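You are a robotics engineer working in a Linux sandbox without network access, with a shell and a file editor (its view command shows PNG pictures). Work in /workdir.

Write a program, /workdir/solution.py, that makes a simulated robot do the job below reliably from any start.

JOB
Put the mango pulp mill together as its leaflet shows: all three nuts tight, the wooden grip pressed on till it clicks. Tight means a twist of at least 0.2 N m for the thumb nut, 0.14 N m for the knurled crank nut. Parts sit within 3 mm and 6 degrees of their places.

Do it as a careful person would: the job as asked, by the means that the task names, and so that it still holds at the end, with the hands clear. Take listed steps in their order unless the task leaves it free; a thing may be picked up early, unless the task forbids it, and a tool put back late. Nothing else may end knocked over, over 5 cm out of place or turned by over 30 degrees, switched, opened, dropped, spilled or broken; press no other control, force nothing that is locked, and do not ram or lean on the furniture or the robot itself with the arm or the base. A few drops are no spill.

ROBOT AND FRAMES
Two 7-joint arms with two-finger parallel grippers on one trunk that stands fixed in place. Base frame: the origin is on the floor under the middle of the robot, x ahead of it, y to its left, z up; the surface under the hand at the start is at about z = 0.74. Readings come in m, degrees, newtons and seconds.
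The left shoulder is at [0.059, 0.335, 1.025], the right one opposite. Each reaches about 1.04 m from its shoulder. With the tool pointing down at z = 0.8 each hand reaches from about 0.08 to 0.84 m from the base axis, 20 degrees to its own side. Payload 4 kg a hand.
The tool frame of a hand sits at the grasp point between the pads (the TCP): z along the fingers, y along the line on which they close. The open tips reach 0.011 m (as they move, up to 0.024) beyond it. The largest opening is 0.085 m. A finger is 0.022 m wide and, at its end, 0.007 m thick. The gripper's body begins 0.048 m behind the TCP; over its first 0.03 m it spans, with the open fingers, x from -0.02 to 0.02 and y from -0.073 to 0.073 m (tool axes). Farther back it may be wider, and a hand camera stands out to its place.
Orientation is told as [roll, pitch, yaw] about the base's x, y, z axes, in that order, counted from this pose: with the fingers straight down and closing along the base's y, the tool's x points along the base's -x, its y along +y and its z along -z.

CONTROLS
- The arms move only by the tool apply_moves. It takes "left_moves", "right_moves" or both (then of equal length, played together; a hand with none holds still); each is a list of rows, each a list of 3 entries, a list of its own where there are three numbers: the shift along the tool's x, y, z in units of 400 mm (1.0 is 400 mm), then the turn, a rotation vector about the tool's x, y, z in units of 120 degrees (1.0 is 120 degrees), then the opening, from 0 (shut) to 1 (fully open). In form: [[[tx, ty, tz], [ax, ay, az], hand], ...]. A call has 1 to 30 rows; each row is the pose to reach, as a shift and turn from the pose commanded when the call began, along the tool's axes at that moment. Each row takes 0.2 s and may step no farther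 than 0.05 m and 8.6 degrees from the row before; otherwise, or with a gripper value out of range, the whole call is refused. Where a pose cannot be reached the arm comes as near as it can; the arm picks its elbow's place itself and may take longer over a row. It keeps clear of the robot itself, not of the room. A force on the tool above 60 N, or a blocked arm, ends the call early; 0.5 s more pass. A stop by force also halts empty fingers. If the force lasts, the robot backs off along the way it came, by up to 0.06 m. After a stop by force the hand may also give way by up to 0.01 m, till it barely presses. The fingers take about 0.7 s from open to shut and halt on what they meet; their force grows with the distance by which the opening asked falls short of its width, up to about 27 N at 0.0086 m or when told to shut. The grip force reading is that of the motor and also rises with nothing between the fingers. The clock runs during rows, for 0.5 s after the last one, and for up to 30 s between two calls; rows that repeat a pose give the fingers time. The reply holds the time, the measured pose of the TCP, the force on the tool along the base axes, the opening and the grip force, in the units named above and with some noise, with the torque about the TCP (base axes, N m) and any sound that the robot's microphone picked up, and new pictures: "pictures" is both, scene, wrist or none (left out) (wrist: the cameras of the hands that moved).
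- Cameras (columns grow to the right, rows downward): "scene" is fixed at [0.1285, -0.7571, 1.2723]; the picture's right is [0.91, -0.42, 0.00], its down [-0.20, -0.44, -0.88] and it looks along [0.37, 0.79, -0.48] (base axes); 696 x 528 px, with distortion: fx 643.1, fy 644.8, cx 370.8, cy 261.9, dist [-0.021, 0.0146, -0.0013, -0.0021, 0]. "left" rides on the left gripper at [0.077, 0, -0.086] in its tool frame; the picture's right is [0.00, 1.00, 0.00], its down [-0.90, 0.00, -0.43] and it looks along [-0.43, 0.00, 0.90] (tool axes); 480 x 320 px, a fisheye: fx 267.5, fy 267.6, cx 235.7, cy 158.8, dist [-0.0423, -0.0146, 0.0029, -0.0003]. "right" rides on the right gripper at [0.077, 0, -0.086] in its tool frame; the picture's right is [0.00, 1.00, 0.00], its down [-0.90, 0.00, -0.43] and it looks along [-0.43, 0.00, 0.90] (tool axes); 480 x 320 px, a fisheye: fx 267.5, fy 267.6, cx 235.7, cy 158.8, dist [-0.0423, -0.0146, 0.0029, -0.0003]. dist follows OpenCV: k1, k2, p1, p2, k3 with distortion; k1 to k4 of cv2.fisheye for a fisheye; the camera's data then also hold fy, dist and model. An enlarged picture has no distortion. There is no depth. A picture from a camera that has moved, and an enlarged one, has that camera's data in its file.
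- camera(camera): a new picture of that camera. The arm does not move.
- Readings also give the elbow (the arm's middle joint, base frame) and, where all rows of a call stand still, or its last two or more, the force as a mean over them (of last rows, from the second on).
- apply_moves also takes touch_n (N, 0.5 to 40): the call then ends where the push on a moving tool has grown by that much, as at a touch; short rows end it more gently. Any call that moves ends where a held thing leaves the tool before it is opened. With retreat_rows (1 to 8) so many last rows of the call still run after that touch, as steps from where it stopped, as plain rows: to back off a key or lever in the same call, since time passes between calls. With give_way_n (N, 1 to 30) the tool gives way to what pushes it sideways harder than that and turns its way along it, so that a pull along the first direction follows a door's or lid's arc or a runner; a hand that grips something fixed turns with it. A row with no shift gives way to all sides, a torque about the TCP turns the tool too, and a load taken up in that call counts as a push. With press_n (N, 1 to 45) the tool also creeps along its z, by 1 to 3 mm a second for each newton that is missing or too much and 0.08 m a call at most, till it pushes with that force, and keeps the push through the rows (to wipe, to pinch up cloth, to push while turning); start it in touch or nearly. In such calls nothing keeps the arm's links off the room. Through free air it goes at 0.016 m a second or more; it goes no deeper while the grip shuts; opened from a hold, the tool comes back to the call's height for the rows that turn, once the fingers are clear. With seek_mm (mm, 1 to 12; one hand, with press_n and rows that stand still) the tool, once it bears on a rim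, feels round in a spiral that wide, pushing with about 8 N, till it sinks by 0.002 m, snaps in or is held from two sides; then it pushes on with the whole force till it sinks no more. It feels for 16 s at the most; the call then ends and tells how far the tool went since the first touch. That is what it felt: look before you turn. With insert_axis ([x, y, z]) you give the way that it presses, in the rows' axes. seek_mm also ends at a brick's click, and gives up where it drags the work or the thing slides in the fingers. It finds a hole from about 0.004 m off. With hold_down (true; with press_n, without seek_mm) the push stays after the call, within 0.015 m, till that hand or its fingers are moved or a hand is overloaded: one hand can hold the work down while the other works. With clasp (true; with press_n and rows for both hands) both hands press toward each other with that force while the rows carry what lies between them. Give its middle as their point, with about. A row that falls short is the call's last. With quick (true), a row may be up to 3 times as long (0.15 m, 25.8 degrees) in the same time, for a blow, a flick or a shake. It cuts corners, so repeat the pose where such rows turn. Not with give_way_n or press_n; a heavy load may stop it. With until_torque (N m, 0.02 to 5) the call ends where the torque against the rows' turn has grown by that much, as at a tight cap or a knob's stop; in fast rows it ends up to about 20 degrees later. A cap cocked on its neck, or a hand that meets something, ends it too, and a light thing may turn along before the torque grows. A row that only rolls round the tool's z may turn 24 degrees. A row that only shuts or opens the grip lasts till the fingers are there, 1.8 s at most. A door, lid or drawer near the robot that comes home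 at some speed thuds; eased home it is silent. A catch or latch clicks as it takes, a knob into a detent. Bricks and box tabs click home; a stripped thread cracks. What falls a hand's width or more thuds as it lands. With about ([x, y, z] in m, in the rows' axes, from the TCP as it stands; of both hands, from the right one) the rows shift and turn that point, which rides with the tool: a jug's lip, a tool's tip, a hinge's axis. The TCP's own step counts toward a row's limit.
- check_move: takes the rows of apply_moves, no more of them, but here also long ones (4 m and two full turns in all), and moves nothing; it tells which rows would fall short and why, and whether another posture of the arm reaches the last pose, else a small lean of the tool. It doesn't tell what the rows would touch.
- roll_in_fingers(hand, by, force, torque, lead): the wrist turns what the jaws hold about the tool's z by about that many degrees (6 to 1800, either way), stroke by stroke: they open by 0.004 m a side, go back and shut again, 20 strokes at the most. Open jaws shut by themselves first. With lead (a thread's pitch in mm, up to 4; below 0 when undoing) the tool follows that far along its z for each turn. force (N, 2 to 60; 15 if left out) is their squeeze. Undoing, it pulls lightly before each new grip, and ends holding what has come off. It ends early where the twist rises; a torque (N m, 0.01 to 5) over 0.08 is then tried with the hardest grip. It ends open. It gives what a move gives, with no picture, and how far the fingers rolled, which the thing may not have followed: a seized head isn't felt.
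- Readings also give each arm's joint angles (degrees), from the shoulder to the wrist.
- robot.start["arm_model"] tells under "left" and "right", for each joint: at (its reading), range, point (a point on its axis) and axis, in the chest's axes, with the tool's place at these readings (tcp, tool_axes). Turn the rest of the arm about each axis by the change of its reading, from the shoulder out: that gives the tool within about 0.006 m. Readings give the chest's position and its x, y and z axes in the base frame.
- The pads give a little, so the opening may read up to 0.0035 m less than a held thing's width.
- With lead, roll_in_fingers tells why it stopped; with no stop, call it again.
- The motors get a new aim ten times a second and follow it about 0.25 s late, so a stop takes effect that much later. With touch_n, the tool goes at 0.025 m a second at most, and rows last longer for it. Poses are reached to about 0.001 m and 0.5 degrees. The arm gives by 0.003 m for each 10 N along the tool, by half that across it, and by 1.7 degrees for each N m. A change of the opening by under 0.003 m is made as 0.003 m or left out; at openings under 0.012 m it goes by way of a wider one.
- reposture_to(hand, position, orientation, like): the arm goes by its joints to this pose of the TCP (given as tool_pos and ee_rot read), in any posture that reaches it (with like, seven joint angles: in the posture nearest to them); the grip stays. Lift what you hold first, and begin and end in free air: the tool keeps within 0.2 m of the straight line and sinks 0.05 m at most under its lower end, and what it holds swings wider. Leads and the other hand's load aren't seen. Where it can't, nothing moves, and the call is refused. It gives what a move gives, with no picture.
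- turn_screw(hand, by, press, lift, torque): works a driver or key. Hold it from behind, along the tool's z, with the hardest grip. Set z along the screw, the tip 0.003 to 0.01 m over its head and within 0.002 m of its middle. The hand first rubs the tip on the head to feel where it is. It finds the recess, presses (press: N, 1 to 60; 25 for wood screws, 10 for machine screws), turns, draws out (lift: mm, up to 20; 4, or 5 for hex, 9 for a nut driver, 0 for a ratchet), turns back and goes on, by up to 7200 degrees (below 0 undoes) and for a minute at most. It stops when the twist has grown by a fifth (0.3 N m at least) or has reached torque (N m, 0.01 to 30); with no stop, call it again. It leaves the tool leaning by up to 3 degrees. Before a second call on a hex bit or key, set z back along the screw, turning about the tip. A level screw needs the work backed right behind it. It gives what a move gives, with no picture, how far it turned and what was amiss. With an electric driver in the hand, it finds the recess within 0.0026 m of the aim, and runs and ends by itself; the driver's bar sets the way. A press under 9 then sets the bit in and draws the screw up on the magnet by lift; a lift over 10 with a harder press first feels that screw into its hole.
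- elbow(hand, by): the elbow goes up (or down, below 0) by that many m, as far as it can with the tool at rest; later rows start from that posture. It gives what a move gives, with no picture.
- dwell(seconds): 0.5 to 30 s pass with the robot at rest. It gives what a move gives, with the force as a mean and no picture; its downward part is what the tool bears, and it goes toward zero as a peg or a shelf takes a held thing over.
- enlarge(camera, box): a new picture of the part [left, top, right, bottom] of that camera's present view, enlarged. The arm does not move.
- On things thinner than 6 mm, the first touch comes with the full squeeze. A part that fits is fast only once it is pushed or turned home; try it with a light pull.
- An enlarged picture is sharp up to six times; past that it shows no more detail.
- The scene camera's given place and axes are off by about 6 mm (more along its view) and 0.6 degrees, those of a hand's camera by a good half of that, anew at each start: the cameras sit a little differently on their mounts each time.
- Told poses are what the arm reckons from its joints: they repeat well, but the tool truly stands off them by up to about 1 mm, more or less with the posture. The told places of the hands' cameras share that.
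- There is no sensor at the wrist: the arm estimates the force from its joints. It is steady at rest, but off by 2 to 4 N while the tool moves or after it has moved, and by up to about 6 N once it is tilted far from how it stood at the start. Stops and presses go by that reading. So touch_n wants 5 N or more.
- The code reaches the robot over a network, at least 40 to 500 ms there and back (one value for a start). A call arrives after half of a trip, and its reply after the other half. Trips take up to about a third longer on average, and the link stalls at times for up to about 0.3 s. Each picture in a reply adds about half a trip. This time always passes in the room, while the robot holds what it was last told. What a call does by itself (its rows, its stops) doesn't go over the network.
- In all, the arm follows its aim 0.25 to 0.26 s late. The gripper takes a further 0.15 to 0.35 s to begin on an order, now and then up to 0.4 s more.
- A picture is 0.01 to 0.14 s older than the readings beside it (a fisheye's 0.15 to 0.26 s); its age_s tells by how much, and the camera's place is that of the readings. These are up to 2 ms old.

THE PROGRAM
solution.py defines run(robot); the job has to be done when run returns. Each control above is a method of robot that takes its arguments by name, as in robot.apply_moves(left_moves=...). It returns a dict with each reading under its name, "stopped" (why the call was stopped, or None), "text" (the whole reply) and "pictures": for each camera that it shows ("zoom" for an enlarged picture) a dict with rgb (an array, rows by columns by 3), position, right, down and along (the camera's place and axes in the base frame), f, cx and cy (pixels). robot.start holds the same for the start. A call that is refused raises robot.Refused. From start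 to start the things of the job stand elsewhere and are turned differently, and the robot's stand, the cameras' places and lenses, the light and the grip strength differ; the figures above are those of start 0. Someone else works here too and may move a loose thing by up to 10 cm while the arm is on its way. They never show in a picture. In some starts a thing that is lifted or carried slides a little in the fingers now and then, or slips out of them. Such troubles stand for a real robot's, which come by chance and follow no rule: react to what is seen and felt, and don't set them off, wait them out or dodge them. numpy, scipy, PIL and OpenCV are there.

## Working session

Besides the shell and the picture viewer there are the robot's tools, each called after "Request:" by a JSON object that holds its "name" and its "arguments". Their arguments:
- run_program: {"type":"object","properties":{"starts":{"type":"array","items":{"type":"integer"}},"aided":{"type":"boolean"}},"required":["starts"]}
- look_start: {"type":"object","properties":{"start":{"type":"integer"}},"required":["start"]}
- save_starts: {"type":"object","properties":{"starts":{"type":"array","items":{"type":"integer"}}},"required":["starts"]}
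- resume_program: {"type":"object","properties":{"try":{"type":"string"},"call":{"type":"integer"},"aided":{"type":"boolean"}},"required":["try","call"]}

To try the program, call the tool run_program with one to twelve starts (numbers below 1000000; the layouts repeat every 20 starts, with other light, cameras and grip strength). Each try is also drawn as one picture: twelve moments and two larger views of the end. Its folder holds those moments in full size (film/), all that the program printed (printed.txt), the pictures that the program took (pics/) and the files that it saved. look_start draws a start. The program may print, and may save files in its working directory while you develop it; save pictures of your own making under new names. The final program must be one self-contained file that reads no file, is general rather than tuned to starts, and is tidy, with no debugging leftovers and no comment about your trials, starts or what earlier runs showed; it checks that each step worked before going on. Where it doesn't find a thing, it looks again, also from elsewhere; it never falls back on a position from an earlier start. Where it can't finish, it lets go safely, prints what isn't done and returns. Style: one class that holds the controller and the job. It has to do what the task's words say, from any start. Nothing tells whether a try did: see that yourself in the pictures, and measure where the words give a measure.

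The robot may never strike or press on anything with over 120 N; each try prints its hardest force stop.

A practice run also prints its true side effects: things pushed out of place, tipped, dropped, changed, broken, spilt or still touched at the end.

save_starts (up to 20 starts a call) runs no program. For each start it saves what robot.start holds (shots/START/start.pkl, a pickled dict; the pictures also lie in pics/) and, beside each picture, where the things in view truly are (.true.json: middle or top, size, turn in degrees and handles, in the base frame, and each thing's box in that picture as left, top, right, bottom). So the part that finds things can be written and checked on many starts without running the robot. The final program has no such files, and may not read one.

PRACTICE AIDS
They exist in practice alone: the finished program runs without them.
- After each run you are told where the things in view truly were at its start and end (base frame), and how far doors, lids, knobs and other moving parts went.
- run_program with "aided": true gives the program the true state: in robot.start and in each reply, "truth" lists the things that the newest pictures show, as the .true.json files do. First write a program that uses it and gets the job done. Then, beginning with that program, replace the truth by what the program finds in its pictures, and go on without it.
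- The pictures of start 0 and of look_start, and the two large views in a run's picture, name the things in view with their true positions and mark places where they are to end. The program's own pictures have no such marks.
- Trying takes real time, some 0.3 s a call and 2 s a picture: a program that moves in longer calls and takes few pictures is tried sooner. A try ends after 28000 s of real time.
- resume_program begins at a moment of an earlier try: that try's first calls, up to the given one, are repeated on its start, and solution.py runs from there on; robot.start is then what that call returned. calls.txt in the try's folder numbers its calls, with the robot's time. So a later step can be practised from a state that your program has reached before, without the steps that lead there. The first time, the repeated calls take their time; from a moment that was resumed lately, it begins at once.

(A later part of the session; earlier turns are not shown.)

```bash
cd /workdir; sed -n 1,420p src/d_job.py
```

```text
class Failed(Exception):
    """A step did not work."""


class Lost(Failed):
    """A step lost its part or was stopped on the way, and can be begun again."""


OPEN = 85.0
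LOOKOUT = 1070.0
SHOULDERS = {hand: np.array([59.0, 335.0 * side, 1025.0]) for hand, side in SIDE.items()}
SIDE_ROOM = {LEFT: 490.0, RIGHT: 570.0}  # how far out from the stand an elbow may swing; there is a wall on the left
TORQUES = {THUMB_NUT: (0.3, 0.23), CRANK_NUT: (0.25, 0.18)}  # N m: the one asked for, and the least that will do
FORK = 85.0  # where the crank points while the left hand holds it from the side


def seat_at(z, x=0.0, yaw=0.0):
    return Pose.upright((x, 0, z), yaw)


def near(pose, others):
    """How many of the other poses lie at the same place."""
    return sum(np.linalg.norm(pose.p - other.p) < 15 for other in others)


class MillJob:
    """The controller and the job."""

    def __init__(self, robot):
        self.robot = robot
        self.reading = robot.start
        self.lens = {hand: robot.start['pictures'][hand] for hand in SIDE}
        self.mount = {hand: self.tool(hand).inv() @ camera_pose(self.lens[hand]) for hand in SIDE}
        self.opening = {hand: OPEN for hand in SIDE}
        self.held = {hand: None for hand in SIDE}  # a part and its pose in the tool's frame
        self.taken_at = {}                         # the tool's and the part's pose at each hand's last pick
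        self.stand = None
        self.first_place = np.array([450.0, 0.0, TABLE])  # where the stand was first seen, in front of the leaflet
        self.lettering = 0.0                       # above 0 if the stand's lettering lies on its -y side
        self.mounted = []                          # parts and their poses in the stand's frame
        self.loose = []                            # parts and where they were last seen
        self.homes = {}                            # where each kind of part last stood upright
        self.rests = None                          # where the bridge lay on its two rests
        self.ruled_out = []                        # places where the part now sought could not be seen or reached
        self.fallen = set()                        # parts that may lie any way up
        self.lag = 0.0                             # how far the crank stands anticlockwise of its blade
        self.clicked = False

    # ---- Moving ----

    def call(self, control, **arguments):
        reply = getattr(self.robot, control)(**arguments)
        if 'left_tool_pos' in reply:
            self.reading = reply
            self.clicked |= any(sound in str(reply.get('heard')) for sound in ('snap', 'click'))
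        return reply

    def tool(self, hand):
        roll, pitch, yaw = self.reading[hand + '_ee_rot']
        return Pose.tool(np.array(self.reading[hand + '_tool_pos']) * 1000, yaw, pitch, roll)

    def width(self, hand):
        return self.reading[hand + '_opening'] * 1000

    def turn_to(self, hand, goal):
        """The tool's yaw, pitch and roll, and their changes up to goal by the way round that the wrist can go."""
        now, then = (Rotation.from_matrix(pose.R @ FINGERS_DOWN).as_euler('xyz', degrees=True)[::-1]
                     for pose in (self.tool(hand), goal))
        turn = wrap(then - now)
        if abs(turn[0]) > 5:
            wound, middle = SIDE[hand] * (150 - self.reading[hand + '_joint angles'][6]), SIDE[hand] * 145
            turn[0] = middle + wrap(then[0] - middle) - wound - wrap(now[0] - wound)
        return now, turn

    def play(self, hand, poses, **options):
        """One call of apply_moves that takes the tool through poses."""
        back = self.tool(hand).inv()
        rows = [[(step.p / 400).tolist(), (Rotation.from_matrix(step.R).as_rotvec(degrees=True) / 120).tolist(),
                 float(np.clip(self.opening[hand] / OPEN, 0, 1))] for step in (back @ pose for pose in poses)]
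        reply = self.call('apply_moves', **{hand + '_moves': rows}, pictures='none', **options)
        if self.held[hand]:
            part = self.held[hand][0]
            if reply['stopped'] and not options:
                self.call('dwell', seconds=0.8)
            if self.width(hand) < part.girth - 3:
                self.held[hand] = None
                self.fallen.add(part)
                raise Lost(f'the {part.name} slipped out of the hand')
        if reply['stopped'] and not options:
            raise Lost(f'the {hand} hand was stopped: {reply["stopped"]}')
        return reply

    def move(self, hand, goal, stride=45.0, rest=0, **options):
        """Moves the tool straight to goal, by stride mm a row at the most, and rests there for some rows.

        Tells whether a touch ended the move.
        """
        while True:
            start = self.tool(hand)
            angles, turn = self.turn_to(hand, goal)
            need = max(np.linalg.norm(goal.p - start.p) / stride, np.abs(turn).sum() / 8.0, 1e-3)
            share = min(1.0, 25 / need)
            speeds = np.ones(int(np.ceil(need * share - 1e-6)))
            if stride > 5 and need > 0.3:
                speeds = np.r_[0.3, 0.7, speeds[2:], 0.7, 0.3]
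            shares = np.r_[np.cumsum(speeds) / speeds.sum(), np.ones(rest if share == 1 else 0)] * share
            poses = [Pose.tool(start.p + s * (goal.p - start.p), *(angles + s * turn)) for s in shares]
            if self.play(hand, poses, **options)['stopped']:
                return True
            miss = poses[-1].inv() @ self.tool(hand)
            if np.linalg.norm(miss.p) > 45 or Rotation.from_matrix(miss.R).magnitude() > np.radians(25):
                raise Failed(f'the {hand} arm cannot reach its goal')
            if share == 1:
                return False

    def settle(self, hand, goal, within=0.5):
        """Moves to goal and corrects for the joints' friction till the tool is this near."""
        for _ in range(5):
            miss = goal.p - self.tool(hand).p
            turn = Rotation.from_matrix(goal.R @ self.tool(hand).R.T).as_rotvec(degrees=True)
            if np.linalg.norm(miss[:2]) < within and abs(miss[2]) < 1.2 and np.abs(turn).max() < within + 0.1:
                return
            self.move(hand, goal.shifted(-0.35 * miss * (np.linalg.norm(miss) < 1.5)), stride=15, rest=2)
        if np.linalg.norm(goal.p - self.tool(hand).p) > 4:
            raise Failed(f'the {hand} arm cannot reach its goal')

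    def ease_down(self, hand, goal, within):
        """Comes down to goal, the last stretch by touch, and tells whether the way was free."""
        self.move(hand, goal.shifted(min(13, self.tool(hand).p[2] - goal.p[2]) * UP), stride=20)
        if self.move(hand, goal, stride=4.5, touch_n=9):
            return False
        self.settle(hand, goal, within)
        return True

    def set_opening(self, hand, opening):
        self.opening[hand] = opening
        self.play(hand, [self.tool(hand)] * 2)

    def let_go(self, hand, gap):
        self.held[hand] = None
        self.set_opening(hand, min(OPEN, self.width(hand) + gap))

    def rise(self, hand, by):
        self.move(hand, self.tool(hand).shifted(by * UP), stride=25, rest=2)

    def spare(self, hand, y):
        """How far y lies within the room that the arm has on its own side."""
        return SIDE_ROOM[hand] - SIDE[hand] * (y - self.first_place[1])

    def glide(self, hand, goal, rest=0):
        """Moves through free air, in stretches too short to swing the elbow out of its room, and raises it there."""
        for most in range(10, 0, -1):
            if self.spare(hand, self.reading[hand + '_elbow'][1] * 1000) < 0:
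                self.call('elbow', hand=hand, by=0.2)
            here = self.tool(hand)
            way, (angles, turn) = goal.p - here.p, self.turn_to(hand, goal)
            swing = max(0, SIDE[hand] * way[1]) + 0.3 * np.linalg.norm(way) + 3 * np.abs(turn).sum()
            stretches = min(most, 1 + swing // (60 + max(0, self.spare(hand, self.reading[hand + '_elbow'][1] * 1000))))
            self.move(hand, Pose.tool(here.p + way / stretches, *(angles + turn / stretches)), rest=rest * (stretches == 1))
            if stretches == 1:
                return

    def travel(self, hand, goal):
        """Rises till the hand and its load clear the mill, crosses over and comes down to goal."""
        here = self.tool(hand)
        top = max([STUD_TOP] + [pose.p[2] + part.height for part, pose in self.mounted])
        load = here.p[2] - self.held[hand][0].lowest(here @ self.held[hand][1]) if self.held[hand] else 0
        height = TABLE + top + 18 + max(25, load)
        if here.p[2] < height - 5:
            self.glide(hand, Pose([*here.p[:2], height], here.R))
        if height > goal.p[2] + 5:
            self.glide(hand, Pose([*goal.p[:2], height], goal.R))
        self.glide(hand, goal, rest=3)

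    def lookout(self, hand, x=400.0, out=290.0):
        """Takes the hand high over a place that lies this far out from the stand toward its own side."""
        place = [x, self.first_place[1] + SIDE[hand] * out, LOOKOUT]
        self.travel(hand, Pose.tool(place, SIDE[hand] * 15, np.clip((470 - x) / 7, 0, 20)))

    def sweep(self, hand, centre, angle, **options):
        """Swings the tool about the vertical through centre."""
        turns = np.linspace(0, angle, int(min(26, abs(angle) / 1.5)) + 2)[1:]
        self.play(hand, [self.tool(hand).spun(turn, centre) for turn in (*turns, angle, angle)], **options)

    # ---- Seeing ----

    def snap(self, hand, centre, half):
        """An enlarged picture about a direction of the hand's camera; both are tangents of angles."""
        lens = self.lens[hand]
        ends = np.array([centre - np.array([half, 0]), centre + np.array([half, 0])])
        radius = np.linalg.norm(ends, axis=1, keepdims=True) + 1e-9
        angle = np.arctan(radius)
        bent = angle * (1 + sum(k * angle ** (2 * i + 2) for i, k in enumerate(lens['dist'])))
        (left, top), (right, bottom) = ends / radius * bent * lens['f'] + [lens['cx'], lens['cy']]
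        rows, columns = lens['rgb'].shape[:2]
        row = np.clip((top + bottom) / 2, 12, rows - 12)
        frame = [np.clip(left, 0, columns - 40), row - 12, np.clip(right, 40, columns), row + 12]
        return self.call('enlarge', camera=hand, box=[int(round(v)) for v in frame])['pictures']['zoom']

    def view(self, hand, centre=(0, -0.05), half=0.75):
        tool = self.tool(hand)
        return View(self.snap(hand, np.array(centre), half), tool @ self.mount[hand], tool, self.width(hand))

    def look_at(self, hand, solids, pose, margin):
        """A view that takes in these solids with a margin."""
        camera = self.tool(hand) @ self.mount[hand]
        rays = camera.inv()(skin_of([(solids, pose)]))
        depth = np.maximum(rays[:, 2:], 30)
        low = np.clip(((rays[:, :2] - margin) / depth).min(0), [-1.0, -0.9], 0.7)
        high = np.clip(((rays[:, :2] + margin) / depth).max(0), -0.7, [1.0, 0.9])
        return self.view(hand, (low + high) / 2, np.clip((high - low).max() / 2, 0.15, 0.85))

    def calibrate(self, hand):
        """Finds how the hand's camera sits on its mount, by how the open gripper shows in it."""
        for place in ((400, 290), (460, 290), (340, 290), (400, 180)):
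            self.lookout(hand, *place)
            fit = fit_mount(self.snap(hand, np.array([0, 0.4]), 0.6), self.mount[hand], self.width(hand))
            if fit.support > 0.8:
                self.mount[hand] = fit.pose
                return
        raise Failed(f'the {hand} camera could not be calibrated')

    def in_hand(self, hand):
        """What the hand holds, as a list of bodies."""
        return [(part.solids, self.tool(hand) @ pose) for part, pose in filter(None, [self.held[hand]])]

    def bodies(self, hand=None, without=()):
        """The stand and what is mounted on it, and for a hand also what it holds and the other hand."""
        mill = [(part.solids, self.stand @ pose) for part, pose in [(STAND, Pose()), *self.mounted] if part not in without]
        if hand is None:
            return mill
        other = LEFT if hand == RIGHT else RIGHT
        return mill + self.in_hand(hand) + [(gripper_solids(self.width(other)), self.tool(other))]

    def placed(self, wanted):
        return self.stand @ next(pose for part, pose in self.mounted if part is wanted)

    def locate(self, hand, solids, pose, span, spread, others, turn=0):
        """Looks for solids within span and turn of pose, and fits them."""
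        view = self.look_at(hand, solids, pose, span + 4)
        pose = slide_search(view, solids, pose, span, others, turns=np.arange(-turn, turn + 0.1, 2))
        return fit_edges([view], solids, pose, spread, others)

    def inspect(self, hand, part, pose, span):
        """The fit of a loose part that is within span of pose, or None."""
        fallen, others = part in self.fallen, self.bodies()
        view = self.look_at(hand, part.solids, pose, span + 4 + fallen * part.height / 2)
        fit = (fit_fallen if fallen else fit_standing)(view, part, pose, span, others)
        rivals = [kind for kind in LOOK_ALIKE if part in LOOK_ALIKE and kind is not part]
        standing = Pose([*fit.pose(part.middle)[:2], TRAY])
        if fit.support < max([0.53] + [fit_standing(view, kind, standing, span, others).support for kind in rivals]):
            return None
        rise = min(np.array([part.rest, TRAY, TABLE]) - part.lowest(fit.pose), key=abs)
        if abs(rise) < 8:
            fit.pose = fit.pose.shifted(view.along_sight(fit.pose(part.middle * 2), rise))
        if fit.pose.tilt < 1:
            fit.pose = fit_edges([view], part.solids, fit.pose, [2, 2, 0, 0, 0, 2 * bool(part.period)], others).pose
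        return fit

    def by_leaflet(self, points):
        """Which points lie back by the leaflet, whose pictures look like parts."""
        x, y, _ = np.moveaxis(points - self.first_place, -1, 0)
        return x > 110 + 0.4 * abs(y)

    def search(self, view, part, count, match):
        """Looks closer at the likely places in a wide view, and notes up to count parts of one kind."""
        fits = []
        for guess in spot(view, part, self.bodies() + [(other.solids, at) for other, at in self.loose], match, self.by_leaflet):
            if sum(fit.support > 0.65 for fit in fits) < count:
                fit = self.inspect(part.hand, part, guess, 9 if match is match_outline else min(14 + part.radius / 4, 28))
                if fit and not near(fit.pose, [other.pose for other in fits]) and near(fit.pose, self.ruled_out) < 2:
                    fits.append(fit)
        self.loose += [(part, fit.pose) for fit in sorted(fits, key=lambda fit: -fit.support)[:count]]

    def is_found(self, wanted):
        return any(part is wanted for part, _ in self.loose)

    def survey(self, wanted):
        """Finds the hand's loose parts, from one lookout after another till the wanted one is among them."""
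        hand = wanted.hand
        self.loose = [(part, pose) for part, pose in self.loose if part.hand != hand]
        needed = [part for part in PARTS[len(self.mounted):] if part.hand == hand]
        x = float(np.clip(self.stand.p[0] - 30, 390, 580))
        self.opening[hand] = OPEN
        for count, place in enumerate([(x, 275), (x + 60, 220), (650, 330), (x - 90, 275), (x, 380), (x, 120), (x, 255),
                                       (380, 0), (540, 40), (320, 380), (650, 200)]):
            self.lookout(hand, *place)
            view = self.view(hand)
            for part in dict.fromkeys(needed):
                missing = needed.count(part) - sum(other is part for other, _ in self.loose)
                if missing:
                    self.search(view, part, missing, match_outline)
            if wanted in self.fallen and not self.is_found(wanted):
                self.search(view, wanted, 1, match_blot)
            if self.is_found(wanted):
                return
            if count == 1:
                self.fallen.add(wanted)
        raise Failed(f'the {wanted.name} was not found within reach')

    def match_stand(self, hand, pose, span):
        """Fits the stand, with the parts that sit firmly on it, near pose; takes the fit if the picture bears it out."""
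        before, self.stand = self.stand, pose
        solids = STAND.solids + [solid.shifted(at.p) for part, at in self.mounted if part in FRAME for solid in part.solids]
        view = self.look_at(hand, STAND.solids, pose, span + 4)
        others = self.bodies(hand, without=FRAME)
        pose = slide_search(view, solids, pose, span, others, turns=np.arange(-4, 5, 2) if span > 5 else [0])
        fit = fit_edges([view], solids, pose, [3, 3, 0, 0, 0, 2], others)
        self.stand = fit.pose if fit.support > 0.5 else before
        if fit.support > 0.5 and not self.mounted:
            self.lettering += lettering(view, self.stand, self.bodies(hand))
        return fit.support > 0.5

    def find_stand(self, hand):
        for place in ((430, 60), (560, 100), (340, 40), (480, -30), (480, 200)):
            self.lookout(hand, *place)
            for guess in spot(self.view(hand), STAND, self.in_hand(hand)) + [self.stand] * bool(self.stand):
                yaw = self.stand.yaw + wrap(guess.yaw - self.stand.yaw, 180) if self.stand else guess.yaw
                if self.match_stand(hand, Pose.upright(guess.p, yaw), 16) and self.match_stand(hand, self.stand, 3):
                    return
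        raise Failed('the stand was not found')

    def stand_stayed(self, hand):
        """Looks at the stand again, finds it anew if it has been moved, and tells whether it had stayed."""
        if self.match_stand(hand, self.stand, 4):
            return True
        here, before = self.tool(hand), self.stand
        self.find_stand(hand)
        if np.linalg.norm(self.stand.p - before.p) > 5 or abs(wrap(self.stand.yaw - before.yaw)) > 2:
            return False
        self.stand = before
        self.travel(hand, here)
        return True

    def see_held(self, hand):
        """Fits the held part, and tells whether it still sits in the fingers much as it was taken."""
        part, held = self.held[hand]
        tool, spin = self.tool(hand), 2 * bool(part.period)
        pose, pivot = tool @ held, held.inv()([0, 0, 15])
        view = self.look_at(hand, part.solids, pose, 14)
        firm = fit_edges([view], part.solids, pose, [1.5, 1.5, 0.1, 0.3, 0.3, spin], pivot=pivot)
        slid = max((fit_edges([view], part.solids, start, [3, 3, 4, 5, 5, spin], pivot=pivot, reaches=(5, 3, 1.6, 1.0, 0.6, 0.4))
                    for start in (pose, slide_search(view, part.solids, pose, 14, ways=tool.R.T[2:]))),
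                   key=lambda fit: fit.support)
        best = slid if slid.support > firm.support + 0.1 else firm
        if best.support < 0.4:
            return False
        self.held[hand] = (part, tool.inv() @ best.pose)
        taken_with, taken_from = self.taken_at[hand]
        change = self.held[hand][1] @ taken_from.inv() @ taken_with
        return np.linalg.norm(change([0, 0, 15]) - [0, 0, 15]) < 5.5 and change.tilt < 8

    # ---- Handling ----

    def obstacles(self):
        """Points on what stands about: the mill, the loose parts, the bridge's rests and the leaflet."""
        bodies = self.bodies() + [(other.solids, pose) for other, pose in self.loose]
        bodies += [(BRIDGE_RESTS, pose) for pose in filter(None, [self.rests])]
        leaflet = [(140 + 0.3 * z, y, z) for y in range(-280, 281, 14) for z in range(0, 270, 14)]
        return np.vstack([skin_of(bodies), self.first_place + leaflet])

    def room(self, hand, tool, opening, points):
        """The hand's least margin at this pose, up to 12: to points, to the tray, to the side and to the ends of its reach."""
        wrist, lean = tool([0, 0, -310]), 180 - tool.tilt
        reach = np.linalg.norm(wrist - SHOULDERS[hand])
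        return min(12, clearance(tool, opening, points), tool(corners(CAMERA_AND_WRIST))[:, 2].min() - TRAY - 6,
                   (reach - 240 - lean) / 2, (735 - reach - lean) / 2, (self.spare(hand, wrist[1]) + 30) / 2)

    def choose_grasp(self, part, pose, shunned):
        """The tool's yaw and pitch for a pick, and the room they leave it; it leans toward the top of a toppled part."""
        hand, bearing, points = part.hand, part.bearing(pose), self.obstacles()
        yaws = [SIDE[hand] * yaw for yaw in (35, 60, 85, 110, 135, 160, 185, 15, 210, 235, 260)]
        if bearing is not None:
            yaws = sorted([bearing, bearing + 180], key=lambda yaw: abs(wrap(yaw - SIDE[hand] * 110)))
        yaws = [yaw for yaw in yaws if all(abs(wrap(yaw - bad)) > 30 for bad in shunned)] or yaws

        def room(choice):
            return self.room(hand, part.grasp(pose, *choice), part.across(pose) + 20, points)

        if pose.tilt < TOPPLED:
            choices = [(yaw, pitch) for yaw in yaws for pitch in (0, 4, -4, 8, -8, 12, -12)]
            best = max(choices, key=lambda choice: room(choice) - abs(choice[1]) / 2)
        else:
            leans = np.arange(0, min(50, pose.tilt - 35), 5)
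            choices = [(yaw, lean if yaw == bearing else -lean) for yaw in yaws for lean in leans]
            best = max(choices, key=lambda choice: 20 * min(5, room(choice)) + abs(choice[1]) + 20 * (choice[1] <= 0))
        return (*best, room(best))

    def pinch(self, hand, grasp, width, way_in):
        """Goes in along the fingers, shuts them, and tells whether they hold something that wide."""
        self.settle(hand, grasp.nudged([0, 0, -way_in, 0, 0, 0]), 1.5)
        if self.move(hand, grasp, stride=4.5, touch_n=9) and np.linalg.norm(self.tool(hand).p - grasp.p) > 3:
            return False
        self.settle(hand, grasp, 1.0)
        self.set_opening(hand, 0)
        if abs(self.width(hand) - width) < 3:
            return True
        self.set_opening(hand, min(OPEN, width + 20))
        return False

    def take(self, part):
        """Picks the part up from wherever it is now, after standing it up if it has toppled."""
        hand, shunned, self.ruled_out = part.hand, [], []
        for _ in range(12):
            if not self.is_found(part):
                self.survey(part)
            seen = self.loose.pop([other for other, _ in self.loose].index(part))[1]
            yaw, pitch, room = self.choose_grasp(part, seen, shunned)
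            if room < -8:
                self.ruled_out.append(seen)
                shunned = []
                continue
            way_in = part.height - part.pinch[2] + 5 if seen.tilt < TOPPLED else 34
            self.opening[hand] = min(OPEN, part.across(seen) + 20)
            self.travel(hand, part.grasp(seen, yaw, pitch).nudged([0, 0, -way_in - 15, 0, 0, 0]))
            fit = self.inspect(hand, part, seen, 7)
            if fit is None:
                self.ruled_out.append(seen)
```

```bash
cd /workdir; sed -n '421,$p' src/d_job.py; cat dev/x1.py dev/x3.py dev/pv.py build.sh dev/dbg.py
```

```text
                continue
            if (seen.inv() @ fit.pose).tilt > 20:
                self.loose.insert(0, (part, fit.pose))
                continue
            if fit.pose.tilt < 1:
                self.homes[part] = fit.pose
                self.rests = fit.pose if fit.pose.p[2] > BRIDGE.rest - 5 and part is BRIDGE else self.rests
            grasp = part.grasp(fit.pose, yaw, pitch)
            if not self.pinch(hand, grasp, part.across(fit.pose), way_in):
                shunned.append(yaw)
                continue
            self.taken_at[hand] = (self.tool(hand), fit.pose)
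            held = self.tool(hand).inv() @ fit.pose
            self.held[hand] = (part, held.shifted([0, (grasp.inv() @ fit.pose).p[1] - held.p[1], 0]))
            if fit.pose.tilt < TOPPLED:
                return
            self.set_down(hand, self.righting(hand))
            shunned, self.ruled_out = [], []
        raise Failed(f'the {part.name} could not be picked up')

    def righting(self, hand):
        """The tool's pose that stands the held part where it came from, as near to upright as there is room for."""
        part, held = self.held[hand]
        home, points = self.homes.get(part, self.taken_at[hand][1]), self.obstacles()

        def standing(yaw, pitch):
            turned = Pose.tool((0, 0, 0), yaw, pitch) @ held
            tool = part.laid(turned, np.r_[home.p[:2], TRAY]) @ held.inv()
            return tool.shifted(max(0, TRAY - lowest_tip(tool, part.girth + 12)) * UP)

        def room(tool):
            return self.room(hand, tool, part.girth + 12, points)

        for pitch in sorted(range(-45, 76, 4), key=lambda pitch: (Pose.tool((0, 0, 0), 0, pitch) @ held).tilt):
            tool = max((standing(SIDE[hand] * yaw, pitch) for yaw in range(0, 300, 15)), key=room)
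            if room(tool) > 5:
                return tool
        return self.taken_at[hand][0]

    def set_down(self, hand, goal):
        """Sets what the hand holds down by touch, with the tool at goal, and lets go."""
        self.travel(hand, goal.shifted(18 * UP))
        self.move(hand, goal.shifted(-12 * UP), stride=2, touch_n=7)
        self.let_go(hand, 12)
        self.move(hand, self.tool(hand).nudged([0, 0, -25, 0, 0, 0]), stride=8)

    def tool_for(self, hand, target, yaw):
        """The tool's pose that brings the held part to target, as near to this yaw as the part's symmetry allows."""
        part, held = self.held[hand]
        spare = wrap(yaw - (target @ held.inv()).yaw)
        return target.nudged([0, 0, 0, 0, 0, spare - (wrap(spare, part.period) if part.period else 0)]) @ held.inv()

    def lower(self, hand, goal, slack):
        """Lowers the held part till it touches, and tells whether it is then at goal, or at most slack above it."""
        down = goal.shifted(-9 * UP)
        for feel in (False, False, True):
            if feel:
                self.play(hand, [self.tool(hand)] * 3, press_n=8, seek_mm=3)
                down = Pose([*self.tool(hand).p[:2], down.p[2]], down.R)
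            self.move(hand, down, stride=1.3, touch_n=7)
            miss = self.tool(hand).p - goal.p
            if miss[2] < slack:
                return miss[2] > -3.5 and np.linalg.norm(miss[:2]) < 4.5
        return False

    def put(self, part, seat, yaw, hover, lead_in, slack=2.3, aim=None, aside=0.0):
        """Takes the part and sets it in its seat, still holding it.

        It is seen from hover above the seat, or aside of that, and lowered by touch from lead_in above it.
        aim looks at what the part goes on, and gives the true target for the expected one.
        """
        hand, regrips, misses = part.hand, 0, 0
        for _ in range(9):
            if not self.held[hand]:
                self.take(part)
            goal = self.tool_for(hand, self.stand @ seat, yaw)
            self.travel(hand, goal.shifted(hover * UP).nudged([0, aside, 0, 0, 0, 0]))
            if not self.stand_stayed(hand):
                continue
            if (not self.see_held(hand) or misses == 2) and regrips < 3:
                regrips, misses = regrips + 1, 0
                self.set_down(hand, self.taken_at[hand][0])
                self.loose.insert(0, (part, self.taken_at[hand][1]))
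                continue
            target = aim(self.stand @ seat) if aim else self.stand @ seat
            goal = self.tool_for(hand, target, yaw)
            if np.linalg.norm((goal.p - self.tool(hand).p)[:2]) > 3:
                self.move(hand, goal.shifted(hover * UP), stride=25)
            if self.ease_down(hand, goal.shifted((lead_in + 2.5) * UP), 0.5 if hand == RIGHT else 1.0):
                if self.lower(hand, goal, slack):
                    return
            misses += 1
        raise Failed(f'the {part.name} would not go into its seat')

    def leave(self, part, seat, gap=12.0, rise=60.0):
        """Lets go of the part, draws back and checks, from more sides if need be, that it sits in its seat."""
        hand, spin = part.hand, bool(part.period)
        if self.held[hand]:
            self.let_go(hand, gap)
        self.rise(hand, rise)
        for turn in (0, 50, 50):
            if turn:
                here = self.tool(hand)
                self.travel(hand, Pose.tool([*here.p[:2], max(here.p[2], TABLE + 250)], here.yaw + SIDE[hand] * turn))
                self.stand_stayed(hand)
            fit = self.locate(hand, part.solids, self.stand @ seat, 4, [3, 3, 1.5, 3, 3, 5 * spin], self.bodies(), 8 * spin)
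            miss = (self.stand @ seat).inv() @ fit.pose
            if fit.support > 0.45 and np.linalg.norm(miss.p) < 4 and miss.tilt < 6:
                self.mounted.append((part, Pose(seat.p, (self.stand.inv() @ fit.pose).R)))
                return
        self.fallen.add(part)
        self.loose.insert(0, (part, fit.pose))
        raise Lost(f'the {part.name} is not in its seat')

    def aim_at_stud(self, target):
        """The target of a nut, from the end of the stud that it goes on."""
        fit = self.locate(RIGHT, STUD_END, target.shifted(COUNTERBORE * UP), 3, [1.5, 1.5, 0, 0, 0, 0], self.bodies(RIGHT))
        return fit.pose.shifted(-COUNTERBORE * UP) if fit.support > 0.65 and fit.count > 30 else target

    def see_paddle(self, yaw=None):
        """The paddle's pose in the hopper, expected near this yaw or as it was put in."""
        pose = Pose.upright(self.stand(PADDLE_SEAT * UP), self.placed(PADDLE).yaw if yaw is None else yaw)
        fit = self.locate(RIGHT, PADDLE.solids, pose, 1, [0.7, 0.7, 0, 1.5, 1.5, 5], self.bodies(RIGHT, without=[PADDLE]), 12)
        return fit.pose if fit.support > 0.45 else pose

    def see_crank(self, yaw, droop=0.0):
        """The crank's pose on the shaft, expected near this yaw and drooping by about droop."""
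        pose = (self.stand @ seat_at(CRANK_SEAT, yaw=yaw - self.stand.yaw)).nudged([0, 0, 0, 0, droop, 0], pivot=(5, 0, 0))
        view, others = self.look_at(RIGHT, CRANK.solids, pose, 14), self.bodies(RIGHT, without=[CRANK])
        turns = [pose.spun(turn, self.stand.p) for turn in np.arange(-14, 15, 2.0)]
        pose = max(turns, key=lambda turned: edge_score(view, CRANK.solids, turned, others))
        return fit_edges([view], CRANK.solids, pose, [1, 1, 0.2 + droop / 10, 2, 1 + droop / 2, 4], others,
                         reaches=(4, 2.5, 1.6, 1.0, 0.6, 0.4) if droop else (1.6, 1.0, 0.6, 0.4))

    def screw(self, part, axis, bottom, run):
        """Turns the nut between the fingers down its stud, by about run mm to the height bottom, and tightens it.

        A nut can stick for a moment before it is tight, so the twist has to stop the wrist three times running.
        """
        torque, least = TORQUES[part]
        to_go, stops = 360.0 * run, 0
        for _ in range(14):
            self.settle(RIGHT, part.grasp(Pose([*axis[:2], TABLE + bottom + max(0, to_go / 360)]), self.tool(RIGHT).yaw), 0.7)
            overdue = to_go < -740
            reply = self.call('roll_in_fingers', hand=RIGHT, lead=1.0, torque=least if overdue else torque,
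                              by=1100.0 if overdue else float(np.clip(to_go + 740, 180, 1100)))
            self.opening[RIGHT] = self.width(RIGHT)
            to_go -= reply.get('fingers rolled', 0.0)
            why = str(reply['stopped'])
            if 'nothing' in why or self.width(RIGHT) < part.width:
                self.fallen.add(part)
                raise Lost(f'the {part.name} came off its stud')
            stops = stops + 1 if ('twist' in why or 'too hard' in why) and to_go < 460 else 0
            if stops == 3:
                return
        raise Failed(f'the {part.name} did not get tight')

    def run_down(self, part, seat, bottom):
        """Lets go of the nut that has been set on its stud at seat, screws it tight and checks where it sits."""
        axis = (self.tool(RIGHT) @ self.held[RIGHT][1]).p
        self.let_go(RIGHT, 8)
        self.screw(part, axis, bottom, seat.p[2] - bottom)
        self.leave(part, seat_at(bottom, seat.p[0]), rise=50)

    def pinch_crank_nut(self, yaw):
        """Comes down over the mounted crank nut and shuts the fingers on it."""
        grasp = CRANK_NUT.grasp(self.stand @ seat_at(CRANK_TOP), yaw)
        self.opening[RIGHT] = 34
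        self.travel(RIGHT, grasp.shifted(45 * UP))
        fit = self.locate(RIGHT, CRANK_NUT.solids, self.placed(CRANK_NUT), 3, [2, 2, 0, 0, 0, 0], self.bodies(RIGHT, [CRANK_NUT]))
        if fit.support > 0.55:
            grasp = Pose([*fit.pose.p[:2], grasp.p[2]], grasp.R)
        if not self.pinch(RIGHT, grasp, CRANK_NUT.width, 18):
            raise Lost('the fingers missed the crank nut')

    # ---- The job ----

    def between_posts(self):
        """A yaw of the left tool at which its fingers and camera pass between the posts."""
        return (self.stand.yaw + 35) % 90 + 10

    def overreach(self, shift=0.0):
        """How far the work on the stand lies beyond easy reach, if the stand stood nearer by shift."""
        places = self.stand([(0, 0, 0), (-POST_X, 0, 0), (POST_X, 0, 0)])[:, :2] - (shift, 0)
        return max(np.linalg.norm(place - SHOULDERS[hand][:2]) for place, hand in zip(places, (LEFT, RIGHT, RIGHT))) - 665

    def find_bearings(self):
        self.calibrate(RIGHT)
        self.calibrate(LEFT)
        self.find_stand(LEFT)
        self.first_place = self.stand.p

    def set_up_stand(self):
        """Draws the stand nearer by its ring if the arms could not work on it."""
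        for _ in range(4):
            if self.overreach() < 0:
                return
            hand = LEFT if self.stand.p[1] > 20 else RIGHT
            self.lookout(LEFT)
            posts = skin_of([(STAND.solids[3:], self.stand)])
            grasps = [STAND.grasp(self.stand, 90 + turn).nudged([0, 0, 0, 0, 0, 180 * (hand == RIGHT)])
                      for turn in sorted(range(-90, 91, 10), key=abs)]
            grasp = self.stand.inv() @ max(grasps, key=lambda tool: min(8, clearance(tool, 26, posts)))
            self.opening[hand] = 26
            self.travel(hand, (self.stand @ grasp).shifted(35 * UP))
            if self.stand_stayed(hand):
                self.settle(hand, (self.stand @ grasp).shifted(18 * UP), 1.5)
                if not self.move(hand, self.stand @ grasp, stride=4, touch_n=9):
                    self.set_opening(hand, 0)
                    shift = next(shift for shift in range(10, 400, 5) if self.overreach(shift) < -15)
                    self.move(hand, self.tool(hand).shifted([-shift, 0, 0]), stride=4, touch_n=25)
                    self.set_opening(hand, 26)
            self.lookout(hand)
            self.find_stand(LEFT)
        raise Failed('the stand is out of reach')

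    def mount_cup(self):
        self.put(CUP, seat_at(CUP_SEAT), self.between_posts(), hover=110, lead_in=8, slack=5.5)
        self.leave(CUP, seat_at(CUP_SEAT), gap=5, rise=130)

    def mount_hopper(self):
        self.put(HOPPER, seat_at(HOPPER_SEAT), self.between_posts(), hover=50, lead_in=12, slack=3.5)
        self.leave(HOPPER, seat_at(HOPPER_SEAT), gap=16, rise=90)

    def mount_sieve(self):
        self.put(SIEVE, seat_at(SIEVE_SEAT), self.between_posts(), hover=60, lead_in=10)
        self.leave(SIEVE, seat_at(SIEVE_SEAT), rise=90)

    def mount_paddle(self):
        seat = seat_at(PADDLE_SEAT, yaw=FORK - self.stand.yaw)
        self.put(PADDLE, seat, 75, hover=45, lead_in=15)
        self.leave(PADDLE, seat, gap=16, rise=70)

    def mount_sleeve(self):
        seat = seat_at(PADDLE_SEAT + HUB_TOP)
        self.lookout(LEFT, out=320)
        self.put(SLEEVE, seat, -50, hover=78, lead_in=60,
                 aim=lambda target: Pose([*self.see_paddle()([0, 0, SHOULDER])[:2], target.p[2]]))
        self.leave(SLEEVE, seat, rise=80)

    def mount_bridge(self):
        self.put(BRIDGE, seat_at(POST_TOP), -95, hover=50, lead_in=20, aside=45)
        self.leave(BRIDGE, seat_at(POST_TOP), rise=70)

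    def mount_thumb_nut(self, x):
        seat = seat_at(STUD_TOP - COUNTERBORE, x)
        self.put(THUMB_NUT, seat, -60, hover=38, lead_in=COUNTERBORE, aim=self.aim_at_stud)
        self.run_down(THUMB_NUT, seat, BRIDGE_TOP)

    def mount_crank(self):
        """Sets the crank on the shaft's hexagon, over one of the blades."""
        def over_blade(target):
            paddle = self.see_paddle()
            return Pose.upright([*paddle([0, 0, SHOULDER])[:2], target.p[2]], target.yaw + wrap(paddle.yaw - target.yaw, 120))

        heading = FORK + wrap(self.placed(PADDLE).yaw - FORK, 120)
        self.put(CRANK, seat_at(CRANK_SEAT, yaw=heading - self.stand.yaw), heading, hover=45, lead_in=20, aim=over_blade)
        heading = (self.tool(RIGHT) @ self.held[RIGHT][1]).yaw
        self.let_go(RIGHT, 12)
        self.rise(RIGHT, 50)
        fit = self.see_crank(heading, droop=9)
        if fit.support < 0.45:
            self.fallen.add(CRANK)
            raise Lost('the crank is not on the shaft')
        self.mounted.append((CRANK, self.stand.inv() @ fit.pose))

    def note_crank(self, heading):
        """Notes where the level crank points, and the grip with it once that is on."""
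        crank = seat_at(CRANK_SEAT, yaw=heading - self.stand.yaw)
        poses = {CRANK: crank, GRIP: crank @ Pose(PIN_FOOT)}
        self.mounted = [(part, poses.get(part, pose)) for part, pose in self.mounted]

    @contextmanager
    def crank_held(self):
        """Keeps the crank from turning by the left hand's fingers, which stand astride its pin like a fork."""
        heading = self.placed(CRANK).yaw
        tips = self.stand.p + polar(PIN_X - 6, heading, CRANK_TOP + 13.5)
        fork = Pose.tool(tips, heading + 180, -75).nudged([0, 0, -tip_reach(10), 0, 0, 0])
        out = polar(1, heading)
        raised = Pose([*(fork.p + 110 * out)[:2], 1060], fork.R)
        parked = Pose.tool([460, self.first_place[1] + 310, 1060], heading + 180)
        self.opening[LEFT] = 30
        self.glide(LEFT, parked)
        try:
            self.glide(LEFT, raised)
< truncated lines 286-346 >
...f.play(RIGHT, [self.tool(RIGHT)] * 3, press_n=10, hold_down=True)
        self.swing_crank(self.placed(CRANK).yaw + turn)
        self.set_opening(LEFT, 11)
        self.rise(RIGHT, 3)
        self.sweep(RIGHT, axis, -65)
        self.set_opening(RIGHT, 32)
        self.screw(CRANK_NUT, axis, CRANK_TOP, 0.1)

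    def mount_grip(self):
        """Slides the grip on the pin and presses on its top with the shut fingers till it clicks."""
        def on_pin(target):
            crank = self.see_crank(heading)
            return Pose(crank.pose(PIN_FOOT)) if crank.support > 0.45 else target

        heading = self.placed(CRANK).yaw
        self.clicked = False
        self.put(GRIP, self.stand.inv() @ Pose(self.placed(CRANK)(PIN_FOOT)), heading, hover=46, lead_in=PIN_LENGTH,
                 slack=4.5, aim=on_pin)
        foot = (self.tool(RIGHT) @ self.held[RIGHT][1]).p
        over = Pose.tool(foot + (GRIP.height + tip_reach(0)) * UP, heading)
        self.let_go(RIGHT, 12)
        self.move(RIGHT, over.shifted(8 * UP), stride=15)
        self.set_opening(RIGHT, 0)
        self.move(RIGHT, over.shifted(-9 * UP), stride=1.5, touch_n=7)
        for force in (20, 30, 38, 45, 45):
            if not self.clicked:
                self.play(RIGHT, [self.tool(RIGHT)] * 8, press_n=force)
        self.opening[RIGHT] = 34
        self.rise(RIGHT, 45)
        if not self.clicked:
            raise Failed('the grip did not click')
        self.mounted.append((GRIP, Pose()))
        self.see_grip(foot - self.stand.p)

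    def see_grip(self, expected):
        """Notes where the crank points, by its grip, which is expected in this direction from the shaft."""
        self.note_crank(np.degrees(np.arctan2(expected[1], expected[0])))
        fit = self.locate(RIGHT, GRIP.solids, self.placed(GRIP), 9, [3, 3, 0, 0, 0, 0], self.bodies(without=[GRIP]))
        if fit.support > 0.45:
            x, y, _ = fit.pose.p - self.stand.p
            self.note_crank(np.degrees(np.arctan2(y, x)))

    def set_crank_along_bridge(self):
        """Turns the finished crank by its nut till it lies along the bridge, as the leaflet shows it from above."""
        goal = self.stand.yaw + 180 * (self.lettering < 0) + self.lag / 2
        for _ in range(5):
            heading = self.placed(CRANK).yaw
            turn = np.clip(wrap(goal - heading), -130, 130)
            if abs(turn) < 2.5:
                return
            self.pinch_crank_nut(-140 - turn / 2 + wrap(heading + 140 + turn / 2, 180))
            self.sweep(RIGHT, self.tool(RIGHT).p, turn)
            self.set_opening(RIGHT, 34)
            self.rise(RIGHT, 55)
            self.see_grip(polar(1, heading + turn))
        raise Failed('the crank does not lie along the bridge')

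    def clear_hands(self):
        """Sets down what a hand still holds, where it was taken, and draws both hands back."""
        for hand in SIDE:
            try:
                if self.held[hand]:
                    self.set_down(hand, self.taken_at[hand][0])
                self.lookout(hand, out=320)
            except (Failed, self.robot.Refused) as trouble:
                print(f'The {hand} hand could not be drawn back: {trouble}.')

    def attempt(self, step):
        """Does a step, and again from its start if it is cut short before its part is mounted."""
        count = len(self.mounted)
        for tries_left in (3, 2, 1, 0):
            try:
                return step()
            except Lost:
                if not tries_left or len(self.mounted) > count:
                    raise

    def steps(self):
        return [('finding the stand', self.find_bearings), ('stand', self.set_up_stand), ('cup', self.mount_cup),
                ('hopper', self.mount_hopper), ('sieve', self.mount_sieve), ('paddle', self.mount_paddle),
                ('sleeve', self.mount_sleeve), ('bridge', self.mount_bridge),
                ('first thumb nut', lambda: self.mount_thumb_nut(-POST_X)),
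                ('second thumb nut', lambda: self.mount_thumb_nut(POST_X)), ('crank', self.mount_crank),
                ('crank nut', self.mount_crank_nut), ('grip', self.mount_grip),
                ('turning the crank along the bridge', self.set_crank_along_bridge)]

    def run(self):
        steps = self.steps()
        try:
            while steps:
                self.attempt(steps[0][1])
                steps.pop(0)
            print('The mill is put together.')
        except (Failed, self.robot.Refused) as trouble:
            print(f'Stopped because {trouble}. Not done: {", ".join(name for name, _ in steps)}.')
        self.clear_hands()


def run(robot):
    MillJob(robot).run()
def rebuild(robot,start_pics,stand,n):
    j=MillJob.__new__(MillJob)
    class R:
        start=dict(robot.start,pictures=start_pics)
    _init(j,R); j.robot=robot; j.reading=robot.start; _JOB[0]=j; j.scene=start_pics['scene']
    j.stand=Pose.upright([*stand[:2],TABLE],stand[2]); j.first_place=j.stand.p
    seats=[seat_at(CUP_SEAT),seat_at(HOPPER_SEAT),seat_at(SIEVE_SEAT),seat_at(PADDLE_SEAT,yaw=FORK-stand[2]),seat_at(PADDLE_SEAT+HUB_TOP),seat_at(POST_TOP),seat_at(BRIDGE_TOP,-POST_X),seat_at(BRIDGE_TOP,POST_X)]
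    j.mounted=list(zip(PARTS,seats))[:n]
    return j
def fresh(robot):
    return {c:robot.camera(camera=c)['pictures'][c] for c in ('left','right','scene')}
def rebuild(robot,start_pics,stand,n):
    j=MillJob.__new__(MillJob)
    class R:
        start=dict(robot.start,pictures=start_pics)
    _init(j,R); j.robot=robot; j.reading=robot.start; _JOB[0]=j; j.scene=start_pics['scene']
    j.stand=Pose.upright([*stand[:2],TABLE],stand[2]); j.first_place=j.stand.p
    seats=[seat_at(CUP_SEAT),seat_at(HOPPER_SEAT),seat_at(SIEVE_SEAT),seat_at(PADDLE_SEAT,yaw=FORK-stand[2]),seat_at(PADDLE_SEAT+HUB_TOP),seat_at(POST_TOP),seat_at(BRIDGE_TOP,-POST_X),seat_at(BRIDGE_TOP,POST_X)]
    j.mounted=list(zip(PARTS,seats))[:n]
    return j
def fresh(robot):
    return {c:robot.camera(camera=c)['pictures'][c] for c in ('left','right','scene')}
def run(robot):
    j=rebuild(robot,fresh(robot),(459,-7,-19),5); j.lettering=0
    j.homes[BRIDGE]=j.rests=Pose.upright((570,-291,768),-93)
    j.calibrate(RIGHT); j.fallen.add(BRIDGE)
    j.attempt(j.mount_bridge)
import sys,json,glob,time,types,numpy as np,cv2
sys.path.insert(0,'/workdir')
src=''.join(open(f).read() for f in sorted(glob.glob('/workdir/src/[a-z]_*.py')))
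S=types.ModuleType('S'); exec(compile(src,'S','exec'),S.__dict__); globals().update({k:v for k,v in S.__dict__.items() if not k.startswith('__')})
def pic(path):
    d=json.load(open(path+'.json')); d['rgb']=cv2.imread(path+'.png')[:,:,::-1]; return d
def pview(run,n,width=0):
    r=pic(f'/workdir/runs/{run}/pics/{n:03d}_zoom'); cam=camera_pose(r)
    R=np.array([[0,1,0],[-0.902,0,-0.431],[-0.431,0,0.902]]).T
    u,_,v=np.linalg.svd(R); mount=Pose([77,0,-86],u@v)
    return View(r,cam,cam@mount.inv(),width)
#!/bin/bash
# usage: build.sh dev/x.py [state.pkl]
cd /workdir
cat src/[a-z]_*.py dev/dbg.py > solution.py
if [ -n "$2" ]; then echo "STATE='$(base64 -w0 $2)'" >> solution.py; else echo "STATE=None" >> solution.py; fi
cat $1 >> solution.py
python3 -m py_compile solution.py


# ======== development only ========
import pickle, time, traceback
_LOG=open('log.txt','w'); _N=[0,0]; _JOB=[None]
def log(*a):
    _LOG.write(' '.join(str(np.round(x,2).tolist()) if isinstance(x,(np.ndarray,float)) else str(x) for x in a)+'\n'); _LOG.flush()
def ps(P):
    e=Rotation.from_matrix(P.R if P.R[2,2]>0.2 else P.R@FINGERS_DOWN).as_euler('xyz',degrees=True)
    return '(%.1f %.1f %.1f | %.1f %.1f %.1f)'%(*P.p,*e)
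_call=MillJob.call
def _c(self,control,**k):
    _JOB[0]=self; _N[0]+=1; r=_call(self,control,**k)
    if r.get('truth'): self.truth=r['truth']
    if control in('enlarge','camera') or 'left_tool_pos' not in r: return r
    for h in ([k['hand']] if 'hand' in k else [h for h in SIDE if h+'_moves' in k] or [RIGHT]):
        extra=[l for l in r['text'].split('\n') if not l.startswith(('clock','left_','right_','chest')) and 'joints allow a turn' not in l]
        extra=[l.replace('the force on the tool changed by as much as was asked; the commanded pose now lies on the row\'s line, as far along as the tool got','TOUCH') for l in extra]
        o={a:b for a,b in k.items() if a not in('left_moves','right_moves','pictures','hand')}
        if 'heard' in r['text']: extra.append('KEY '+repr(r.get('heard')))
        log(f"  #{_N[0]} t{r['clock']:.0f} {h[0]} {control[:5]}",o or '',ps(self.tool(h)),'F',r[h+'_contact_force'],'Mz',r[h+'_moment'][2],'w %.1f'%self.width(h),'j67 %.0f %.0f'%tuple(r[h+'_joint angles'][5:]),'el %.0f %.0f %.0f'%tuple(1000*np.array(r[h+'_elbow'])),*extra)
    return r
MillJob.call=_c
_fit=fit_edges
def overlay(v,solids,pose,others):
    im=(255*(v.rgb/255)**.8).astype(np.uint8).copy(); rows=visible_edges(solids,pose,v.camera.p,[v.gripper,*others])
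    for u in v.project(pose(rows[:,:3])): cv2.circle(im,tuple(int(round(a*16)) for a in np.clip(u,-999,999)),10,(255,0,255),-1,cv2.LINE_AA,4)
    return im
def _nm(solids): return next((p.name for p in [STAND]+PARTS if p.solids is solids),'stud' if solids is STUD_END else 'stand' if solids[0] is STAND.solids[0] else 'hand')
def fit_edges(views,solids,pose,spread,others=(),**k):
    r=_fit(views,solids,pose,spread,others,**k); _N[1]+=1; name=_nm(solids); v=views[-1]
    log(f'  FIT{_N[1]} {name}',ps(r.pose),'d',r.pose.p-(k.get('prior') or pose).p,'sup %.2f n %d'%(r.support,r.count))
    im=overlay(v,solids,r.pose,others); cv2.putText(im,f'{_N[1]} {name} {r.support:.2f}',(4,16),0,.55,(255,255,0),1,cv2.LINE_AA)
    cv2.imwrite(f'fit{_N[1]:03d}.jpg',im[:,:,::-1],[1,85])
    pickle.dump(dict(views=[(cv2.imencode('.jpg',v.rgb.astype(np.uint8),[1,97])[1],v.f,v.centre,v.camera.p,v.camera.R,v.tool.p,v.tool.R,v.width)],name=name,pose=(r.pose.p,r.pose.R),start=(pose.p,pose.R),
        others=[(_nm(s),q.p,q.R) for s,q in others],spread=spread,truth=getattr(_JOB[0],'truth',None)),open(f'fit{_N[1]:03d}.pkl','wb'))
    return r
_spot=spot
def spot(v,part,*a,**k):
    r=_spot(v,part,*a,**k); log('  SPOT',part.name,*['(%.0f %.0f %.0f)'%(*p.p[:2],p.yaw) for p in r])
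    if not hasattr(v,'saved'):
        v.saved=1; cv2.imwrite(f'wide{_N[0]:04d}.jpg',v.rgb.astype(np.uint8)[:,:,::-1],[1,97]); pickle.dump((v.f,v.centre,v.camera.p,v.camera.R,v.tool.p,v.tool.R,v.width,getattr(_JOB[0],'truth',None)),open(f'wide{_N[0]:04d}.pkl','wb'))
    return r
_vi=View.__init__
def _v(self,picture,camera,tool,opening): _vi(self,picture,camera,tool,opening); self.width=opening
View.__init__=_v
def shot(job,name,cam='scene',X=None,size=200):
    if X is None: p=job.call('camera',camera=cam)['pictures'][cam]
    else:
        c=job.scene; v=camera_pose(c).inv()(X); u=v[:2]/v[2]*c['f']+[c['cx'],c['cy']]; w=size/2/v[2]*c['f']; H,W=c['rgb'].shape[:2]
        p=job.call('enlarge',camera='scene',box=[int(np.clip(u[0]-w*1.3,0,W-60)),int(np.clip(u[1]-w,0,H-50)),int(np.clip(u[0]+w*1.3,60,W)),int(np.clip(u[1]+w,50,H))])['pictures']['zoom']
    cv2.imwrite(name+'.jpg',p['rgb'][:,:,::-1])
def truth(job,*names):
    for t in getattr(job,'truth',None) or []:
        if not names or any(n in t['name'] for n in names): log('  TRUE',t['name'],t['centre'],'yaw',t['yaw'],'tilt',t['tilt'],t['foot_top_z'])
def save_state(job,tag):
    d={k:v for k,v in job.__dict__.items() if k not in('robot','reading','truth')}
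    class P(pickle.Pickler):
        def persistent_id(self,o):
            if isinstance(o,Part): return ('part',o.name)
            if isinstance(o,Pose): return ('pose',o.p.tolist(),o.R.tolist())
            if isinstance(o,np.ndarray) and o.ndim==3: return ('img',o.shape)
    with open(f'state_{_N[0]:04d}_{tag}.pkl','wb') as f: P(f,2).dump((_N,d))
    log('STATE',_N[0],tag)
def load_state(robot,blob):
    import io,base64
    parts={p.name:p for p in [STAND]+PARTS}
    class U(pickle.Unpickler):
        def persistent_load(self,t):
            return parts[t[1]] if t[0]=='part' else Pose(t[1],t[2]) if t[0]=='pose' else np.zeros(t[1],np.uint8)
    n,d=U(io.BytesIO(base64.b64decode(blob))).load(); _N[:]=n
    j=MillJob.__new__(MillJob); j.__dict__.update(d); j.robot=robot; j.reading=robot.start; _JOB[0]=j
    return j
_init=MillJob.__init__
def _i(self,robot):
    _init(self,robot); self.scene=robot.start['pictures']['scene']; _JOB[0]=self
MillJob.__init__=_i
def _wrap(name,after=None):
    f=getattr(MillJob,name)
    def g(self,*a,**k):
        log(name.upper(),*[getattr(x,'name',x) for x in a if isinstance(x,(Part,str))])
        try: r=f(self,*a,**k)
        except Exception as e:
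            if not hasattr(e,'told'):
                e.told=1; log('!!!',name,type(e).__name__,e)
                if not isinstance(e,Failed): log(traceback.format_exc())
                self.robot.dwell(seconds=1); _N[0]+=1; shot(self,f's_{_N[0]:04d}_trouble'); truth(self)
            raise
        if after: after(self,r,*a)
        return r
    setattr(MillJob,name,g)
def _held(j,r,hand,*a):
    p,h=j.held[hand]; log('  HELD',r,p.name,ps(h),'world',ps(j.tool(hand)@h)); truth(j,p.name.replace('crank nut','knurled'))
def _lower(j,r,hand,goal,slack): log('  END',r,j.tool(hand).p-goal.p)
def _step(j,r,*a):
    shot(j,f's_{_N[0]:04d}',X=j.stand([0,0,130]),size=300)
    if j.mounted: log('SEAT',j.mounted[-1][0].name,ps(j.mounted[-1][1]),'stand',ps(j.stand),'lett',float(j.lettering)); truth(j,'stand',j.mounted[-1][0].name.replace('crank nut','knurled'),*(['paddle','crank'] if len(j.mounted)>8 else []))
    save_state(j,str(len(j.mounted)))
for _n in ('take','survey','find_stand','leave','screw','clear_hands','set_down','righting'): _wrap(_n)
_wrap('centre_crank',lambda j,r:rel(j,'centred')); _wrap('shift_crank',lambda j,r,*a:rel(j,'shifted')); _wrap('see_lag',lambda j,r:rel(j,'lag seen %.1f heading %.1f'%(j.lag,j.placed(CRANK).yaw))); _wrap('swing_crank',lambda j,r,*a:rel(j,'swung'))
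_wrap('choose_grasp',lambda j,r,part,pose,sh:log('  GRASP',ps(pose),'tilt %.0f'%pose.tilt,r,'room %.1f'%r[2]))
_wrap('see_held',_held); _wrap('lower',_lower); _wrap('attempt',_step)
for _n in ('find_bearings','pinch_crank_nut','set_up_stand','mount_cup','mount_hopper','mount_sieve','mount_paddle','mount_sleeve','mount_bridge','mount_thumb_nut','mount_crank','mount_crank_nut','mount_grip','set_crank_along_bridge'): _wrap(_n)
def rel(j,tag):
    shot(j,f's_{_N[0]:04d}_rel',X=j.stand([0,0,170]),size=200); T={t['name']:t for t in getattr(j,'truth',None) or []}
    y=lambda n:T[n]['yaw'] if n in T else np.nan
    log('REL',tag,'stand',y('pulp mill stand'),'crank',y('mill crank'),'paddle',y('mill paddle'),'nut',y('knurled crank nut'),'sieve',y('sieve disc'),'crank-paddle',wrap(y('mill crank')-y('mill paddle'),60),'nut-paddle',wrap(y('knurled crank nut')-y('mill paddle')))

def keep(j,v,tag):
    cv2.imwrite(f'k_{tag}.jpg',v.rgb.astype(np.uint8)[:,:,::-1],[1,97]); pickle.dump((v.f,v.centre,v.camera.p,v.camera.R,v.tool.p,v.tool.R,v.width,getattr(j,'truth',None)),open(f'k_{tag}.pkl','wb'))
```

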